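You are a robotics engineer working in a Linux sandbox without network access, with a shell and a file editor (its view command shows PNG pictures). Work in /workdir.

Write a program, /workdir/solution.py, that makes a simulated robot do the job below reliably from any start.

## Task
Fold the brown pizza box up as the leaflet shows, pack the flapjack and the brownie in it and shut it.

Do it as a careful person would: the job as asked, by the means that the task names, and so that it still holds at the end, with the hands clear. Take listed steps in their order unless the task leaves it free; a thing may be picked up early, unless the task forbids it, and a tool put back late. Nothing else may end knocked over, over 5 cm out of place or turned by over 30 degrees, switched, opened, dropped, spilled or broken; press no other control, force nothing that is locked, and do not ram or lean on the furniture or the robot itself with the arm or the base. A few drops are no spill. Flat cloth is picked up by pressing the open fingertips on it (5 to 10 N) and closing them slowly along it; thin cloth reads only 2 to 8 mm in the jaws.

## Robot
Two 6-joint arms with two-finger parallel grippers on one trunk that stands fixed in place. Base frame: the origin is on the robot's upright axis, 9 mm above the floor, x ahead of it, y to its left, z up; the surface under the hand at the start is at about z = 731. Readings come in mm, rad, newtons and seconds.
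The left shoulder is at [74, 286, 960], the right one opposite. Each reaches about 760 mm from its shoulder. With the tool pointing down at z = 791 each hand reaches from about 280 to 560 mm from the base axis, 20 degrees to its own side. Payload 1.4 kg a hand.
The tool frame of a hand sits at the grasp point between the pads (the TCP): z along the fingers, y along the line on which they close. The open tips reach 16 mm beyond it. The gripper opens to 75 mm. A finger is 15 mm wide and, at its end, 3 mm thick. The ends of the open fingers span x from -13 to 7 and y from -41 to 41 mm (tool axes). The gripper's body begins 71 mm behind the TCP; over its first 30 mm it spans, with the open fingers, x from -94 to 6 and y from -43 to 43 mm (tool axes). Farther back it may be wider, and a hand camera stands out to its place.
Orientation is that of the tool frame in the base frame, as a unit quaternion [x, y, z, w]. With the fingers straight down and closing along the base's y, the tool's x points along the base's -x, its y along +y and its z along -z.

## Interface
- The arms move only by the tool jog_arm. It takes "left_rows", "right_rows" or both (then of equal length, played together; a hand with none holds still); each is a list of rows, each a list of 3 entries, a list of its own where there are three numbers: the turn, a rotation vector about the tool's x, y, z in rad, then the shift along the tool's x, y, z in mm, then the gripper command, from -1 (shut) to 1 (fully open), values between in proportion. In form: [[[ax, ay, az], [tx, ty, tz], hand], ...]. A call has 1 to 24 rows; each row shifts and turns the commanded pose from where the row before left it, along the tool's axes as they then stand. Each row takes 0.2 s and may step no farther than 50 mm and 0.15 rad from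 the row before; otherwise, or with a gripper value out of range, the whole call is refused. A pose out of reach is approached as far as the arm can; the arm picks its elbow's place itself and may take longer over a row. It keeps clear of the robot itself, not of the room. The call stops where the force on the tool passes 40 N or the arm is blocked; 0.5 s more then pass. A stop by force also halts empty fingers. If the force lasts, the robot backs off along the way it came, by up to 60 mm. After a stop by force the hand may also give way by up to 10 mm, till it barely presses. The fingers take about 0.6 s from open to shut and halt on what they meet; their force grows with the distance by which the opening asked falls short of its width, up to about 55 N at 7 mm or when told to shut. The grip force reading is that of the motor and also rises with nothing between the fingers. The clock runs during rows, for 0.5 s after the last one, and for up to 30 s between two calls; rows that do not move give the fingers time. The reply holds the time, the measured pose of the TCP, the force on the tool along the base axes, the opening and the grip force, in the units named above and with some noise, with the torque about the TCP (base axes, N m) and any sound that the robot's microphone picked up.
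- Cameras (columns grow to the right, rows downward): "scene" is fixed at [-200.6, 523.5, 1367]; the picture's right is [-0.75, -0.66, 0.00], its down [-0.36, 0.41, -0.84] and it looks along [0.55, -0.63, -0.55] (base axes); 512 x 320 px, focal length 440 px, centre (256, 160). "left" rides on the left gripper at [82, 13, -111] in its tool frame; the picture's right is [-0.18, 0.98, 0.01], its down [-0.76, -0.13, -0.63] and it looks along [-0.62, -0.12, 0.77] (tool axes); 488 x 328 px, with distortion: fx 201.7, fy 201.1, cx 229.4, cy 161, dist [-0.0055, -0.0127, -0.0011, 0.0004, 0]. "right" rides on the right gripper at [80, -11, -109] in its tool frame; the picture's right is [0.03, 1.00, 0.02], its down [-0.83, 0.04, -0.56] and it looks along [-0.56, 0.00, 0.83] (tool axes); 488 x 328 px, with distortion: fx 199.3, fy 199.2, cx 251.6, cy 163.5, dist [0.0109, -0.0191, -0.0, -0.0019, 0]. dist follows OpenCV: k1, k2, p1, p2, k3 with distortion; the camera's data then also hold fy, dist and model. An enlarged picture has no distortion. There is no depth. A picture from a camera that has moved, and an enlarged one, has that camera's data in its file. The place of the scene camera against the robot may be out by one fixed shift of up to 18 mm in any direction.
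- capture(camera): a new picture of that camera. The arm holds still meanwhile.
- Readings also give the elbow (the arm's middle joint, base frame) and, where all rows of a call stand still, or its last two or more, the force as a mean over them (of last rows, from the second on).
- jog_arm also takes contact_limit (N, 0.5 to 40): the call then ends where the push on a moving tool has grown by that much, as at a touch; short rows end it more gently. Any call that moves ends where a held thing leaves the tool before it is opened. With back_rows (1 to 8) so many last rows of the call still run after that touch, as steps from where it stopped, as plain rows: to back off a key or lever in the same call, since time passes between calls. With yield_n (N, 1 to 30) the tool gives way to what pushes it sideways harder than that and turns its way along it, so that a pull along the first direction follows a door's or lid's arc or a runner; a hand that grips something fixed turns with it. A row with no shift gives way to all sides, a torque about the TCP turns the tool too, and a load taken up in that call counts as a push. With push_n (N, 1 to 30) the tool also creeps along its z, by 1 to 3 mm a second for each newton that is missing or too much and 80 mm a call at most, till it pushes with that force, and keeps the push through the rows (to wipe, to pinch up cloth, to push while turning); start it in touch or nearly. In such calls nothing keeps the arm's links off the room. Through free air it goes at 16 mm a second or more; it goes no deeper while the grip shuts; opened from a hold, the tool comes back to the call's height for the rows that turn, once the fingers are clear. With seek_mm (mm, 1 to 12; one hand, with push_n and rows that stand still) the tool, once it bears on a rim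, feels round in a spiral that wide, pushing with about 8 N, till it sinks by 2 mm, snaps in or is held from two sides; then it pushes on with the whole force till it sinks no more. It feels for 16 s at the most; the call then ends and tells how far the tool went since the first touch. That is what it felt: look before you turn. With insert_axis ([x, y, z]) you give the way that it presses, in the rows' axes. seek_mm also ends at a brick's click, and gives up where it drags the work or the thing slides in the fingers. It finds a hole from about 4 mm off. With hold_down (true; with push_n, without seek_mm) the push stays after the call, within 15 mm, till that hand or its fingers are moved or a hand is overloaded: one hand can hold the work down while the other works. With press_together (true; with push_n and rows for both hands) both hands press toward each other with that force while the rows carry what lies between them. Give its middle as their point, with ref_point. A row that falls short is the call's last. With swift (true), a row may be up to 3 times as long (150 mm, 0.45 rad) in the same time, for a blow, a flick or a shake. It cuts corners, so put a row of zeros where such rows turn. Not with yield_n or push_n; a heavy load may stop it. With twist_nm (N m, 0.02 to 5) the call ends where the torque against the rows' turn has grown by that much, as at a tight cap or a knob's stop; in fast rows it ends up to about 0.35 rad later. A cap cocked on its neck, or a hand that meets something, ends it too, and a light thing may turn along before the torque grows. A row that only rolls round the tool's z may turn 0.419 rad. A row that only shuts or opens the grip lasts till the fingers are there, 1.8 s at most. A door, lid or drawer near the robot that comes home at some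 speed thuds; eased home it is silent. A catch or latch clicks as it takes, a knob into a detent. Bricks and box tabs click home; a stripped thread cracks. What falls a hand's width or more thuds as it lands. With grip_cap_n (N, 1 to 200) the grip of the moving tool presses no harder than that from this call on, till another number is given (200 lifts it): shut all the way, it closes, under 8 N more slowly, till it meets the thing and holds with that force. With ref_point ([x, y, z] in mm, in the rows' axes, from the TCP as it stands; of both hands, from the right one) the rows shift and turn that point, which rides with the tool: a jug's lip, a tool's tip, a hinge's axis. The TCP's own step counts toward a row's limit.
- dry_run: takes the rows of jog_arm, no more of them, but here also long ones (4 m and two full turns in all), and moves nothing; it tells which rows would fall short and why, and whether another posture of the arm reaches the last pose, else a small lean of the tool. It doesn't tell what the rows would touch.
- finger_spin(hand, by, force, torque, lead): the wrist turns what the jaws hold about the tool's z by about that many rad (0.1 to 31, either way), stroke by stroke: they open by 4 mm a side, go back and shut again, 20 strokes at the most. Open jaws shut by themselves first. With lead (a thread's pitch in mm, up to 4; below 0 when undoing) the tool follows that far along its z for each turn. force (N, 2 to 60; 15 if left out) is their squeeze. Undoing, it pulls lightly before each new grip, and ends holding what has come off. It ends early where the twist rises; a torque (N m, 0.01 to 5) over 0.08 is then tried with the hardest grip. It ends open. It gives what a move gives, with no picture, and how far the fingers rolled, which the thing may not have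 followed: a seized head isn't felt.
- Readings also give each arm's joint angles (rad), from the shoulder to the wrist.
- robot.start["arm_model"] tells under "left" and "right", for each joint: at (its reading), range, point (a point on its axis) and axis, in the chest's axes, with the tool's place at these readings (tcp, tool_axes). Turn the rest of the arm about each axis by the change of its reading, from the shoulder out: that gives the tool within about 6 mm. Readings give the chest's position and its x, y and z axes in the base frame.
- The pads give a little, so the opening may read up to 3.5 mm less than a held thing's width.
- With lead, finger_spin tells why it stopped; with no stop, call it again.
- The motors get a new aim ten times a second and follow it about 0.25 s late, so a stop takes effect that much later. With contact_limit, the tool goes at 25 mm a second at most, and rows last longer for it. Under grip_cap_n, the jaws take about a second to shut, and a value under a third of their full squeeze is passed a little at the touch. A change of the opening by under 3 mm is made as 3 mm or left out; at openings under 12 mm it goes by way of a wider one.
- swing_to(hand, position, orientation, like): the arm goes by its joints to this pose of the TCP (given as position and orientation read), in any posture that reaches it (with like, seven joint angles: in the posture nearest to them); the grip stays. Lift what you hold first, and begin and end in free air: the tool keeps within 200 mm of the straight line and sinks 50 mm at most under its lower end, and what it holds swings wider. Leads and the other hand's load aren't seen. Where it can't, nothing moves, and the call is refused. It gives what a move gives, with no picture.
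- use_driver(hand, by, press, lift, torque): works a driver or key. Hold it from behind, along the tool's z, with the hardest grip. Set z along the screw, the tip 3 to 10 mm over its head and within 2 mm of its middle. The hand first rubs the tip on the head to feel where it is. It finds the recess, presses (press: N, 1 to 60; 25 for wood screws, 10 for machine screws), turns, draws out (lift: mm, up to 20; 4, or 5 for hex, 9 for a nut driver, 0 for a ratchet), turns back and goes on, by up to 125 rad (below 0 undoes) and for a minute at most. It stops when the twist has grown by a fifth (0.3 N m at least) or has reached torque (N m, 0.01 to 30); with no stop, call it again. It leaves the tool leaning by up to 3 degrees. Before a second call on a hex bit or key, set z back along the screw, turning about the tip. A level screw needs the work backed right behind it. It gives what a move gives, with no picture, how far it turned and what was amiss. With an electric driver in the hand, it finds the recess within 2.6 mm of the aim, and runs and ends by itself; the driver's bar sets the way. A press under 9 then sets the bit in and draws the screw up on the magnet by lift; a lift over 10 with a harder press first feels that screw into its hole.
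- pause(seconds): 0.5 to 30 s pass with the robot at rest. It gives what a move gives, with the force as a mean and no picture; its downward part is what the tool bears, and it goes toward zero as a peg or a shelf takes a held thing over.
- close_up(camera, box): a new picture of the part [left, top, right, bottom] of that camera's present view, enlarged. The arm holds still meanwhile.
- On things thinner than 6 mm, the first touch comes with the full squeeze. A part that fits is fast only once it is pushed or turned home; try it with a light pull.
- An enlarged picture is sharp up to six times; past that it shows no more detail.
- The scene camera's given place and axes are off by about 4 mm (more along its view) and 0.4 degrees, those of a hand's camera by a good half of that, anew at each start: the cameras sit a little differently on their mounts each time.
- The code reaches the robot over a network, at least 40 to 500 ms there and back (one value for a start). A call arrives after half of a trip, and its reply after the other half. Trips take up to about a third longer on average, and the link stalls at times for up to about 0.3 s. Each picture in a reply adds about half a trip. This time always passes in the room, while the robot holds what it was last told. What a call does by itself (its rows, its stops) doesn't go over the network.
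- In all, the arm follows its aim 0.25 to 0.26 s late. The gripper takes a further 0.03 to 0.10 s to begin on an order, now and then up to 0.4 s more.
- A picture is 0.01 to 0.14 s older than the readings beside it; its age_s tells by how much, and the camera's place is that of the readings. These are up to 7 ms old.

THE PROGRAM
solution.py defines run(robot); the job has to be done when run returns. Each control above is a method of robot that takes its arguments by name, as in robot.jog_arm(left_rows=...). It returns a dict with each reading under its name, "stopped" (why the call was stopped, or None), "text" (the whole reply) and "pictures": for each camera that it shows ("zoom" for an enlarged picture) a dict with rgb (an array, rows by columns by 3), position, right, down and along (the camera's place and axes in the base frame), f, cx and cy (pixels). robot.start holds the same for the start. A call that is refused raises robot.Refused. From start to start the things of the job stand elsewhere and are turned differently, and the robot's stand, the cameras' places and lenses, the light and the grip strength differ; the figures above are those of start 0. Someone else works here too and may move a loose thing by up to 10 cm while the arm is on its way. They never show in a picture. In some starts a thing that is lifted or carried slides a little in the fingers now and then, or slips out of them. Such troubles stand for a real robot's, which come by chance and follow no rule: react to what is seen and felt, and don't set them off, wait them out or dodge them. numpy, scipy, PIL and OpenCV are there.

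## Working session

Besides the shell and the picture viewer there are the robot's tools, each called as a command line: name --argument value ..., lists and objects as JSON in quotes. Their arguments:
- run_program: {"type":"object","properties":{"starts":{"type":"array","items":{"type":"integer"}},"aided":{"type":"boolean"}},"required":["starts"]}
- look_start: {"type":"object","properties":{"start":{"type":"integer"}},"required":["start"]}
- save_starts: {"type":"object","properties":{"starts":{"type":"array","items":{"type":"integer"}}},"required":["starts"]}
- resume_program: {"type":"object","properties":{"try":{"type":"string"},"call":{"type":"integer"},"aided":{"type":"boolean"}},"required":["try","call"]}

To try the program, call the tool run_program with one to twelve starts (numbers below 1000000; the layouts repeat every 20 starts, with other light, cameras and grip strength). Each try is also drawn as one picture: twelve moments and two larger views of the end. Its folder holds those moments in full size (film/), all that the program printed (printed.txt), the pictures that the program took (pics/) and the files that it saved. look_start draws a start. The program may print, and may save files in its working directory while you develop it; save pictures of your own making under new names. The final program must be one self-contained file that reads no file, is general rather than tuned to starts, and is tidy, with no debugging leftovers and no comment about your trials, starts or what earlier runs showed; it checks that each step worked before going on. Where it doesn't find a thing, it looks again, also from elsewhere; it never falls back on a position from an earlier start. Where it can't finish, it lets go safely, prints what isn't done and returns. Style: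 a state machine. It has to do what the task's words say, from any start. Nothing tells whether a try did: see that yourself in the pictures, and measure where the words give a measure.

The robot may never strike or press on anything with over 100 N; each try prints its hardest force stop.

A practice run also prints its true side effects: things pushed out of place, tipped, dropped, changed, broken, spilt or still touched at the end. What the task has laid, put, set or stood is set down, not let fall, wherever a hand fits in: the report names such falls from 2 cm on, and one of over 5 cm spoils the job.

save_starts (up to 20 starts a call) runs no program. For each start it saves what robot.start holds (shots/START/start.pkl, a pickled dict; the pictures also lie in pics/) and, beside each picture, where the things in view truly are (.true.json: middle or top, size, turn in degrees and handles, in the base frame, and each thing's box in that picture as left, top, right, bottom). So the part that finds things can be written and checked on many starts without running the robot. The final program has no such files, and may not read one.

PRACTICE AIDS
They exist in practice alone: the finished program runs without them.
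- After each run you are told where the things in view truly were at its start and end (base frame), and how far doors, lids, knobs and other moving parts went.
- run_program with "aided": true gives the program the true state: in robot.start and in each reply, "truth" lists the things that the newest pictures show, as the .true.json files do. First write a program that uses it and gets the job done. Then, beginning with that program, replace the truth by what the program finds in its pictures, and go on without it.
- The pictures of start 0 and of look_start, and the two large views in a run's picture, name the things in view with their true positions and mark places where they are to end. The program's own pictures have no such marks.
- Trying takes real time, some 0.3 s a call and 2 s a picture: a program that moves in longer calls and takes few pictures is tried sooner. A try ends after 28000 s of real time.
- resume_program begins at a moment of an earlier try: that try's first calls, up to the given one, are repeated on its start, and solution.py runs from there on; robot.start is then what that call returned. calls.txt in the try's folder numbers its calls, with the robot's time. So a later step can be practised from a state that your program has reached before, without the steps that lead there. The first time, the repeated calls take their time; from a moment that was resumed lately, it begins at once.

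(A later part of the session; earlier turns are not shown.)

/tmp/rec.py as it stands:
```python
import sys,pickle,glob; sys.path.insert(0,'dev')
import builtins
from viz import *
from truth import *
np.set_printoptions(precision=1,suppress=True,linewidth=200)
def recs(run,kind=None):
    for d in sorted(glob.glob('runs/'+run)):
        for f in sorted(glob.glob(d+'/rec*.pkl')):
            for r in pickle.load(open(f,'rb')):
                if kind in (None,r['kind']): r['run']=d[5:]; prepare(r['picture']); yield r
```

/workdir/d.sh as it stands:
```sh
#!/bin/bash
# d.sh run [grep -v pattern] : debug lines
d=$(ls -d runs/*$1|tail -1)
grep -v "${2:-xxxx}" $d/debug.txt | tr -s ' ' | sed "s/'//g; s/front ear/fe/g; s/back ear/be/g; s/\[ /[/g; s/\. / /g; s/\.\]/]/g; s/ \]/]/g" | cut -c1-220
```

```bash
cd /workdir; r(){ ./d.sh $1 | awk -F'[][]' -v a=$2 -v b=$3 '$2>=a && $2<=b' | sed 's/follow //; s/look [lr] [^[]*//' | cut -c1-200; echo; }; r 057_start9 138 166 | tail -14; r 057_start9 175 202; r 057_start7 64 93 | grep -v "^\[[0-9]*\] [0-4] "; r 057_start3 96 134 | grep -v "^\[[0-9]*\] [0-4] ";  r 057_start12 76 116 | grep -v "^\[[0-9]*\] [0-3] "
```

```text
[155] 3 [7.7 0.7 -1] [7.2 -0.4 0.2] [1.8 -1.3] 47
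[156] 3 [8.3 0.4 -1] [7 -0.4 0.2] [1.8 -1.3] 47
[157] 3 [8.8 0.2 -1] [6.8 -0.4 -0] [2 -1.3] 47
[158] 3 [9.3 0 -1] [4.8 -0.4 0.3] [2.2 -1.2] 48
[159] 4 [9.7 0 -0.9] [-28.7 3.8 -2.2] [2.7 -1.1] 111
[160] 5 [7.6 2 -1.3] [-26.1 9.7 -1.5] [3.6 -0.8] 123
[161] 5 [5.3 4 -1.5] [-25.9 6.6 -0.3] [3.6 -0.8] 125
[162] 6 [3.1 4 -1.6] [1.4 -6.8 4.6] [3.6 -0.8] 93
[163] 7 [3.3 2.8 -0.8] [5.3 -15.7 5.9] [3.6 -0.8] 89
[164] 7 [4 0.9 0.2] [4.3 -14.5 5.2] [3.6 -0.8] 91
[165] 7 [4.7 0 1.1] [3.4 -13.7 4.7] [3.6 -0.7] 94
[166] 8 [5.2 0 1.8] [4.6 -17.7 2] [3.6 -0.7] 96
[166] bent side- 96

[175] == ears 1 t=555
[175] ! choose ((-135, 0), ((0, 55), 65, 15, 1)) 1.1
[178] [381 -168 -4] [-3 1 0] 
[187] ear be+ 48
[193] seen r 120/0.68 0.51 10/0.78 d 2.3 7.9 [381 -169 -3] [1 7 2] be+ 27(25)
[193] == ears 2 t=603
[193] ! choose ((-135, 0), ((0, 55), 65, 15, 1)) 1.1
[195] [384 -164 -1] [-2 3 -0] 
[202] ear be+ 167

[64] seen r 96/0.59 0.50 31/0.74 d 0.5 5.0 [360 -202 -26] [-12 6 0] side+ 18(17)
[64] == sides 2 t=185
[64] ! choose ((side+, -55, 10, -1, 12), ((-45, 60), 40, 0, -1)) 0.7
[66] [357 -198 -26] [-9 2 0] 
[81] 5 [4.5 0 -1.7] [5 -2.6 -2.1] [-0.3 0.1] 86
[82] 6 [4.9 0 -1.9] [5.6 -2.8 -1.1] [-0.3 0.1] 100
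[83] 6 [5.4 0 -2] [2.2 -1.8 -1.1] [-0.3 0.2] 106
[84] ! TROUBLE a move was cut short: out of reach [sides, <genexpr>, stands, work, bend_over, follow, go, play, send]
[84] == sides 3 t=225
[85] ! reset left [0 0 0 0 0 0]
[87] ! reset left [-1 -45 -6 5 8 1]
[88] ! reset left [-2 -0 -1 2 -0 -0]
[90] ! reset right [-11 -48 -25 -62 85 -8]
[91] ! reset right [-2 0 -0 -3 -2 -0]

[96] seen r 102/0.57 0.46 35/0.82 d 1.4 13.1 [302 -195 -12] [-17 5 2] side+ 22(18)
[96] == sides 4 t=249
[96] ! choose ((side+, -55, 0, 1, 12), ((-45, 60), 90, 15, -1)) 0.5
[100] [289 -193 -10] [-4 3 0] 
[116] 5 [4.4 0 -2] [11 -6.8 -0.9] [-0 -0.1] 80
[117] 5 [5.3 0 -2] [10.1 -6.6 -0.6] [-0 -0.1] 82
[118] 5 [6.1 0 -2] [8.3 -6 -0.5] [-0 -0.1] 84
[119] 5 [6.7 0 -2] [2.9 -4.1 -0.1] [-0 -0.1] 96
[120] 6 [7 0 -2] [-4.8 -1.5 -0] [-0 -0.1] 133
[121] ! TROUBLE a move was cut short: out of reach [sides, <genexpr>, stands, work, bend_over, follow, go, play, send]
[121] == sides 5 t=301
[122] ! reset left [0 0 0 0 0 0]
[123] ! reset left [0 0 0 0 0 0]
[124] ! reset left [0 0 0 0 0 0]
[126] ! reset right [-15 -50 -25 -92 24 5]
[127] ! reset right [-1 -0 -1 1 0 -2]
[128] ! travel left 43 [43, 0, 0.05, 2]
[128] ! TROUBLE the left hand has no free way [recover, inspect, view, park, travel]
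[128] == sides 6 t=313
[129] ! reset left [-10 -31 -25 21 -18 -13]
[130] ! reset left [-2 -1 -1 1 -2 -1]
[131] ! reset right [-1 0 0 0 -0 -0]

[76] seen r 80/0.67 0.58 33/0.75 d 0.5 16.7 [309 -180 16] [-22 -1 -0] side+ 17(22)
[76] == sides 3 t=188
[76] ! choose ((side+, -55, 10, 1, 12), ((-45, 60), 40, 38, 1)) 2.2
[78] [294 -188 15] [-7 6 0] 
[88] 4 [3.3 0 0.7] [1.9 -5.1 0.6] [-0.1 -0.2] 78
[89] 5 [3.5 0 0.8] [7.3 -6.4 -0.5] [-0.2 -0.3] 80
[90] 5 [4.1 0 0.7] [6.5 -6 -0.4] [-0.2 -0.6] 82
[91] 5 [4.7 0 0.7] [6.3 -6 -0.4] [-0.2 -0.6] 82
[92] 5 [5.2 0 0.6] [4.8 -5.3 -0.4] [-0.3 -0.6] 84
[93] 6 [5.6 0 0.5] [6.6 -5.2 -0.5] [-0.3 -0.6] 96
[94] 6 [6.2 0 0.5] [4.9 -4.4 -0.7] [-0.3 -0.6] 99
[95] 7 [6.7 0 0.4] [10.1 -5.6 -0.7] [-0.3 -0.6] 104
[96] 7 [7.8 0 0.2] [9 -4.8 -0.7] [-0.3 -0.6] 105
[97] 7 [8.8 0 0.1] [6.1 -3.9 -0.9] [-0.3 -0.7] 111
[98] 7 [9.5 0 -0] [4 -2.9 -1] [-0.3 -0.7] 116
[99] 8 [9.9 0 -0.2] [9.4 -6 -1] [-0.3 -0.7] 116
[100] 8 [11.4 0 -0.3] [8.6 -6.8 -1.3] [-0.3 -0.7] 116
[101] 8 [12.7 0 -0.5] [8.4 -6.6 -1.4] [-0.3 -0.7] 116
[102] 8 [14 0 -0.7] [8.1 -6.3 -1.5] [-0.3 -0.7] 116
[103] 8 [15.3 0 -1] [7.6 -5.8 -1.3] [-0.3 -0.7] 116
[104] 8 [16.5 0 -1.2] [7.4 -5.7 -1.2] [-0.3 -0.7] 116
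[105] 8 [17.6 0 -1.4] [7.2 -5.6 -1.5] [-0.4 -0.7] 116
[106] 8 [18.7 0 -1.6] [7.2 -5.7 -2.2] [-0.4 -0.7] 116
[107] 8 [19.9 0 -2] [7 -5.5 -2.4] [-0.4 -0.7] 116
[108] 8 [20 0 -2] [6.9 -5.5 -2] [-0.4 -0.7] 116
[108] bent side+ 116
[116] seen r 102/0.61 0.58 30/0.80 d 1.1 3.2 [294 -187 15] [-9 4 -1] side+ 85(72) fe+ 0(-16)
[116] == sides 4 t=314
[116] ! place pry_up [292 -188 14] [380 -160 4] 0.2 2
[116] ! choose (side+, 0, 0, 1, 5) 0.0
```

```bash
cd /workdir && ls && wc -l dev/*.py
```

```text
__pycache__
build.py
d.sh
dev
ed.py
feas.py
mock.py
my
old
pics
runs
shots
show.py
solution.py
start0
   151 dev/arm.py
    92 dev/belief.py
    82 dev/box.py
    63 dev/clear.py
   144 dev/dbg.py
   445 dev/fold.py
   197 dev/job.py
   133 dev/kin.py
   213 dev/look.py
    95 dev/pack.py
   266 dev/rig.py
   298 dev/see.py
    20 dev/truth.py
    14 dev/viz.py
  2213 total
```

```bash
cd /workdir && cat dev/head.txt dev/kin.py dev/box.py dev/clear.py
```

```text
"""Folds the brown pizza box as its leaflet shows, packs the flapjack and the brownie in it and shuts it.

The arms are soft and their readings are off, so both are first calibrated against the flat blank with their own
cameras. The state machine (class Job) then goes through the leaflet's steps. After each stroke the box is measured
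in a picture, and a stroke that fell short is made again.
"""
import re
import numpy as np
import cv2
from scipy.spatial.transform import Rotation

JOINTS = [0, 1, 3, 4, 5, 6]


def cos(degrees):
    return np.cos(np.radians(degrees))


def sin(degrees):
    return np.sin(np.radians(degrees))


def polar(radius, degrees):
    return radius * np.array([cos(degrees), sin(degrees)])


def turn(vector):
    """Rotation matrix of a rotation vector."""
    return cv2.Rodrigues(np.asarray(vector, float))[0]


def turn_vector(matrix):
    return Rotation.from_matrix(matrix).as_rotvec()


def frame(rotation=np.eye(3), origin=(0, 0, 0)):
    T = np.eye(4)
    T[:3, :3], T[:3, 3] = rotation, origin
    return T


def about(point, axis, angle):
    """Rigid turn about a line."""
    R = turn(np.asarray(axis) * angle)
    return frame(R, point - R @ point)


def inverse(T):
    return frame(T[:3, :3].T, -T[:3, :3].T @ T[:3, 3])


def apply(T, points):
    return np.asarray(points, float) @ T[:3, :3].T + T[:3, 3]


def unit(vector):
    vector = np.asarray(vector, float)
    return vector / np.linalg.norm(vector, axis=-1, keepdims=True)


def twist(T):
    return np.r_[turn_vector(T[:3, :3]), T[:3, 3]]


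def shifted(x):
    """The frame that has this twist."""
    return frame(turn(x[:3]), x[3:6])


def lying(x, y, yaw, height):
    return frame(turn([0, 0, yaw]), [x, y, height])


def blend(A, B, share):
    """The pose that lies a share of the way from A to B."""
    return frame(A[:3, :3] @ turn(share * turn_vector(A[:3, :3].T @ B[:3, :3])),
                 A[:3, 3] + share * (B[:3, 3] - A[:3, 3]))


class Chain:
    """Kinematics of one arm: a yaw joint, three parallel pitch joints, a side tilt and a roll."""

    def __init__(self, model, chest):
        points = np.array(model["point"])[JOINTS] + chest
        axes = unit(np.array(model["axis"])[JOINTS])
        tool = frame(np.array(model["tool_axes"]).T, np.array(model["tcp"]) + chest)
        for j, angle in enumerate(np.array(model["at"])[JOINTS]):
            back = about(points[j], axes[j], -angle)
            points[j + 1:] = apply(back, points[j + 1:])
            axes[j + 1:] = axes[j + 1:] @ back[:3, :3].T
            tool = back @ tool
        self.points, self.axes = points, np.round(axes)
        self.tool = frame(np.round(tool[:3, :3]), tool[:3, 3])
        self.limits = np.array(model["range"])[JOINTS]
        wrist = np.array([points[3, 0], points[3, 1], points[4, 2]])
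        self.wrist = apply(inverse(self.tool), wrist)

    def links(self, q):
        """The rigid motion of each link away from the zero posture."""
        T, moved = np.eye(4), []
        for point, axis, angle in zip(self.points, self.axes, q):
            T = T @ about(point, axis, angle)
            moved.append(T)
        return moved

    def pose(self, q):
        return self.links(q)[-1] @ self.tool

    def jacobian(self, q, point=(0, 0, 0)):
        """Motion (mm, rad; base axes) of a point of the tool for each joint's turn."""
        moved = self.links(q)
        tip = apply(moved[-1] @ self.tool, point)
        axes = np.array([T[:3, :3] @ a for T, a in zip(moved, self.axes)])
        points = np.array([apply(T, p) for T, p in zip(moved, self.points)])
        return np.vstack([np.cross(axes, tip - points).T, axes.T])

    def solve(self, T):
        """Joint angles for a tool pose, elbow up; they may lie outside the joints' ranges."""
        P, R = self.points, T[:3, :3]
        w = apply(T, self.wrist) - [P[0, 0], P[0, 1], P[1, 2]]
        yaw = np.arctan2(w[1], w[0])
        local = turn([0, 0, -yaw]) @ R
        z = local[:, 2]
        pitch = np.arctan2(z[0], z[2]) % (2 * np.pi)
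        tilt = np.arccos(np.clip(z[1] * self.tool[1, 2], -1, 1))
        rest = (turn([0, pitch, 0]) @ turn(self.axes[4] * tilt)).T @ local @ self.tool[:3, :3].T
        roll = np.arctan2(rest[0, 2], rest[0, 0]) * self.axes[5, 1]
        last = P[4, 2] - P[3, 2]
        out = np.hypot(w[0], w[1]) - (P[1, 0] - P[0, 0]) - last * np.sin(pitch)
        up = w[2] - last * np.cos(pitch)
        upper, fore = P[2, 2] - P[1, 2], np.linalg.norm(P[3] - P[2])
        bend = np.arccos(np.clip((out ** 2 + up ** 2 - upper ** 2 - fore ** 2) / (2 * upper * fore), -1, 1))
        shoulder = np.arctan2(out, up) - np.arctan2(fore * np.sin(bend), upper + fore * np.cos(bend))
        elbow = bend - np.arctan2(P[3, 0] - P[2, 0], P[3, 2] - P[2, 2])
        return np.array([yaw * self.axes[0, 2], shoulder, elbow, pitch - shoulder - elbow, tilt, roll])

    def margin(self, q):
        """Angle left to the nearest joint end or to the stretched elbow."""
        return min((q - self.limits[:, 0]).min(), (self.limits[:, 1] - q).min(), q[2] - 0.5)
from kin import *  #DEV

# The blank, in mm, lying flat: u runs across it, v toward its front, from the middle of its floor.
CARD = 3.0
SIDE_U, SIDE_END = 86.5, 134.5
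FLOOR_V, EAR_V = 91.5, 88.3
TOP_V, INNER_V, INNER_END = 139.5, 146.5, 192.0
LID_V, FLAP_V, FLAP_END = -139.7, -313.0, -352.6
WING_U, WING_END = 82.4, 121.9


def across(*corners):
    """Outline that is symmetric across the blank, from its corners on the +u side."""
    return list(corners) + [(-u, v) for u, v in reversed(corners)]


def blank_panels():
    """name: (parent, point on the crease, direction from the crease into the panel, outline)."""
    panels = {
        "floor": (None, None, None, across((SIDE_U, -FLOOR_V), (SIDE_U, FLOOR_V))),
        "front": ("floor", (0, FLOOR_V), (0, 1), across((SIDE_U, FLOOR_V), (87.8, 97), (87.8, TOP_V))),
        "top": ("front", (0, TOP_V), (0, 1), across((83.5, TOP_V), (83.5, INNER_V))),
        "inner": ("top", (0, INNER_V), (0, 1), across(
            (83.5, INNER_V), (80, INNER_END), (64.5, INNER_END), (63.5, 195), (31.5, 195), (30.5, INNER_END))),
        "back": ("floor", (0, -FLOOR_V), (0, -1), across((SIDE_U, -FLOOR_V), (SIDE_U, LID_V))),
        "lid": ("back", (0, LID_V), (0, -1), across((WING_U, LID_V), (WING_U, FLAP_V))),
        "flap": ("lid", (0, FLAP_V), (0, -1), across((77, FLAP_V), (65.5, FLAP_END))),
    }
    for tag, s in (("+", 1), ("-", -1)):
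        def mirrored(*corners):
            return [(s * u, v) for u, v in corners]
        panels["side" + tag] = ("floor", (s * SIDE_U, 0), (s, 0), mirrored(
            (SIDE_U, -EAR_V), (SIDE_END, -EAR_V), (SIDE_END, EAR_V), (SIDE_U, EAR_V)))
        panels["front ear" + tag] = ("side" + tag, (s * 111, EAR_V), (0, 1), mirrored(
            (90, EAR_V), (90, 147.5), (122.5, 147.5), (132.6, 128), (132.6, EAR_V)))
        panels["back ear" + tag] = ("side" + tag, (s * 111, -EAR_V), (0, -1), mirrored(
            (90, -EAR_V), (90, -143.3), (122.5, -143.3), (132.6, -124), (132.6, -EAR_V)))
        panels["wing" + tag] = ("lid", (s * WING_U, -240), (s, 0), mirrored(
            (WING_U, -146.5), (90.5, -148), (100, -154.5), (108, -165), (WING_END, -190), (WING_END, -291),
            (WING_U, -306)))
    return panels


PANELS = blank_panels()
CREASES = [name for name in PANELS if name != "floor"]


def panel_frames(angles):
    """Where each panel of the flat blank goes when the creases stand at these angles (degrees)."""
    frames = {"floor": np.eye(4)}
    for name in CREASES:
        parent, point, (du, dv), _ = PANELS[name]
        hinge = about(np.array([*point, CARD / 2]), (dv, -du, 0), np.radians(angles.get(name, 0.0)))
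        frames[name] = frames[parent] @ hinge
    return frames


def carried_by(creases):
    """The panels that move when these creases bend."""
    moved = []
    for name in CREASES:
        if name in creases or PANELS[name][0] in moved:
            moved.append(name)
    return moved


def camera_frame(picture):
    axes = np.array([picture["right"], picture["down"], picture["along"]]).T
    return frame(Rotation.from_matrix(axes).as_matrix(), picture["position"])


def to_pixels(picture, points):
    """Pixel columns and rows of points that are given in the camera's own axes."""
    xy = points[..., :2] / np.maximum(points[..., 2:], 1.0)
    if picture.get("dist") is not None:
        k1, k2, p1, p2, k3 = picture["dist"]
        x, y = xy[..., 0], xy[..., 1]
        r2 = np.minimum(x * x + y * y, 2.6)
        gain = 1 + r2 * (k1 + r2 * (k2 + r2 * k3))
        xy = np.stack([x * gain + 2 * p1 * x * y + p2 * (r2 + 2 * x * x),
                       y * gain + p1 * (r2 + 2 * y * y) + 2 * p2 * x * y], -1)
    return xy * [picture["f"], picture.get("fy", picture["f"])] + [picture["cx"] - 0.5, picture["cy"] - 0.5]
from box import *  #DEV
from scipy.spatial import ConvexHull
from scipy.spatial.distance import cdist
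from collections import namedtuple

HULLS = {name: ConvexHull(panel[3]).equations for name, panel in PANELS.items()}

Block = namedtuple("Block", "pose half")
TRUNK = [Block(frame(origin=(0, 0, 840)), (150, 440, 25)),
         Block(frame(origin=(70, 300, 920)), (25, 25, 65)), Block(frame(origin=(70, -300, 920)), (25, 25, 65))]


def beads(a, b, radius_a, radius_b=None):
    """Spheres (x, y, z, radius) in a row from a to b."""
    radius_b = radius_a if radius_b is None else radius_b
    count = int(np.linalg.norm(np.subtract(b, a)) / (0.5 * (radius_a + radius_b) + 3)) + 2
    return np.linspace([*a, radius_a], [*b, radius_b], count)


FINGER = np.vstack([
    beads((4.5, 1.3, 14.7), (3, 3, -14), 1.3, 3), beads((-4.5, 1.3, 14.7), (-48, 4, -30), 1.3, 4),
    beads((-48, 4, -30), (-88, 6, -54), 4, 6), beads((3, 3, -14), (3, 3, -56), 3), beads((3, 3.5, -14), (2, 20, -56), 3, 4),
    beads((-12, 3.3, -8), (-25, 12, -50), 3.3, 12), beads((0, 18, -62), (-88, 10, -62), 7)])
PALM = np.vstack([beads((x, -33, -80), (x, 33, -80), 14) for x in (-7, -32, -57, -82)]
                 + [beads((-44, 0, -110), (-44, 0, -175), 31)])


def arm_spheres(arm, q, opening):
    """The fingers, and the rest of the hand and arm, as spheres at these joint readings."""
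    T, chain = arm.corrected(q), arm.chain
    lens = arm.lens[:3, 3] - 11 * arm.lens[:3, 2]
    finger = FINGER + [0, opening / 2, 0, 0]
    hand = np.vstack([finger, finger * [1, -1, 1, 1], PALM, beads((-15, 0, lens[2]), lens, 6), [[*lens, 17]]])
    hand[:, :3] = apply(T, hand[:, :3])
    moved = chain.links(q)
    elbow, wrist, motor = (apply(moved[j], chain.points[j]) + arm.errors[3:6] for j in (2, 3, 4))
    motor += moved[4][:3, :3] @ [-20, 0, 0]
    return np.vstack([hand, beads(elbow, wrist, 42), [[*motor, 38]]])


def panel_gaps(spheres, frames):
    """For each panel, the distance from it of each sphere (box axes)."""
    gaps = {}
    for name, T in frames.items():
        local = apply(inverse(T), spheres[:, :3])
        beside = np.maximum((local[:, :2] @ HULLS[name][:, :2].T + HULLS[name][:, 2]).max(1), 0)
        gaps[name] = np.hypot(beside, np.maximum(np.abs(local[:, 2] - CARD / 2) - CARD / 2, 0)) - spheres[:, 3]
    return gaps


def sphere_gap(some, others):
    return (cdist(some[:, :3], others[:, :3]) - some[:, 3:] - others[:, 3]).min()


def block_gap(spheres, block):
    """The least distance of some spheres or points from a block."""
    out = np.abs(apply(inverse(block.pose), spheres[:, :3])) - block.half
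    return (np.linalg.norm(np.maximum(out, 0), axis=1) + np.minimum(out.max(1), 0) - spheres[:, 3:].sum(1)).min()


def trunk_lack(spheres):
    """How much too near the spheres are to the shoulders and to the shelf that these stand on."""
    return 1.5 * (40 - min(block_gap(spheres, block) for block in TRUNK))
```

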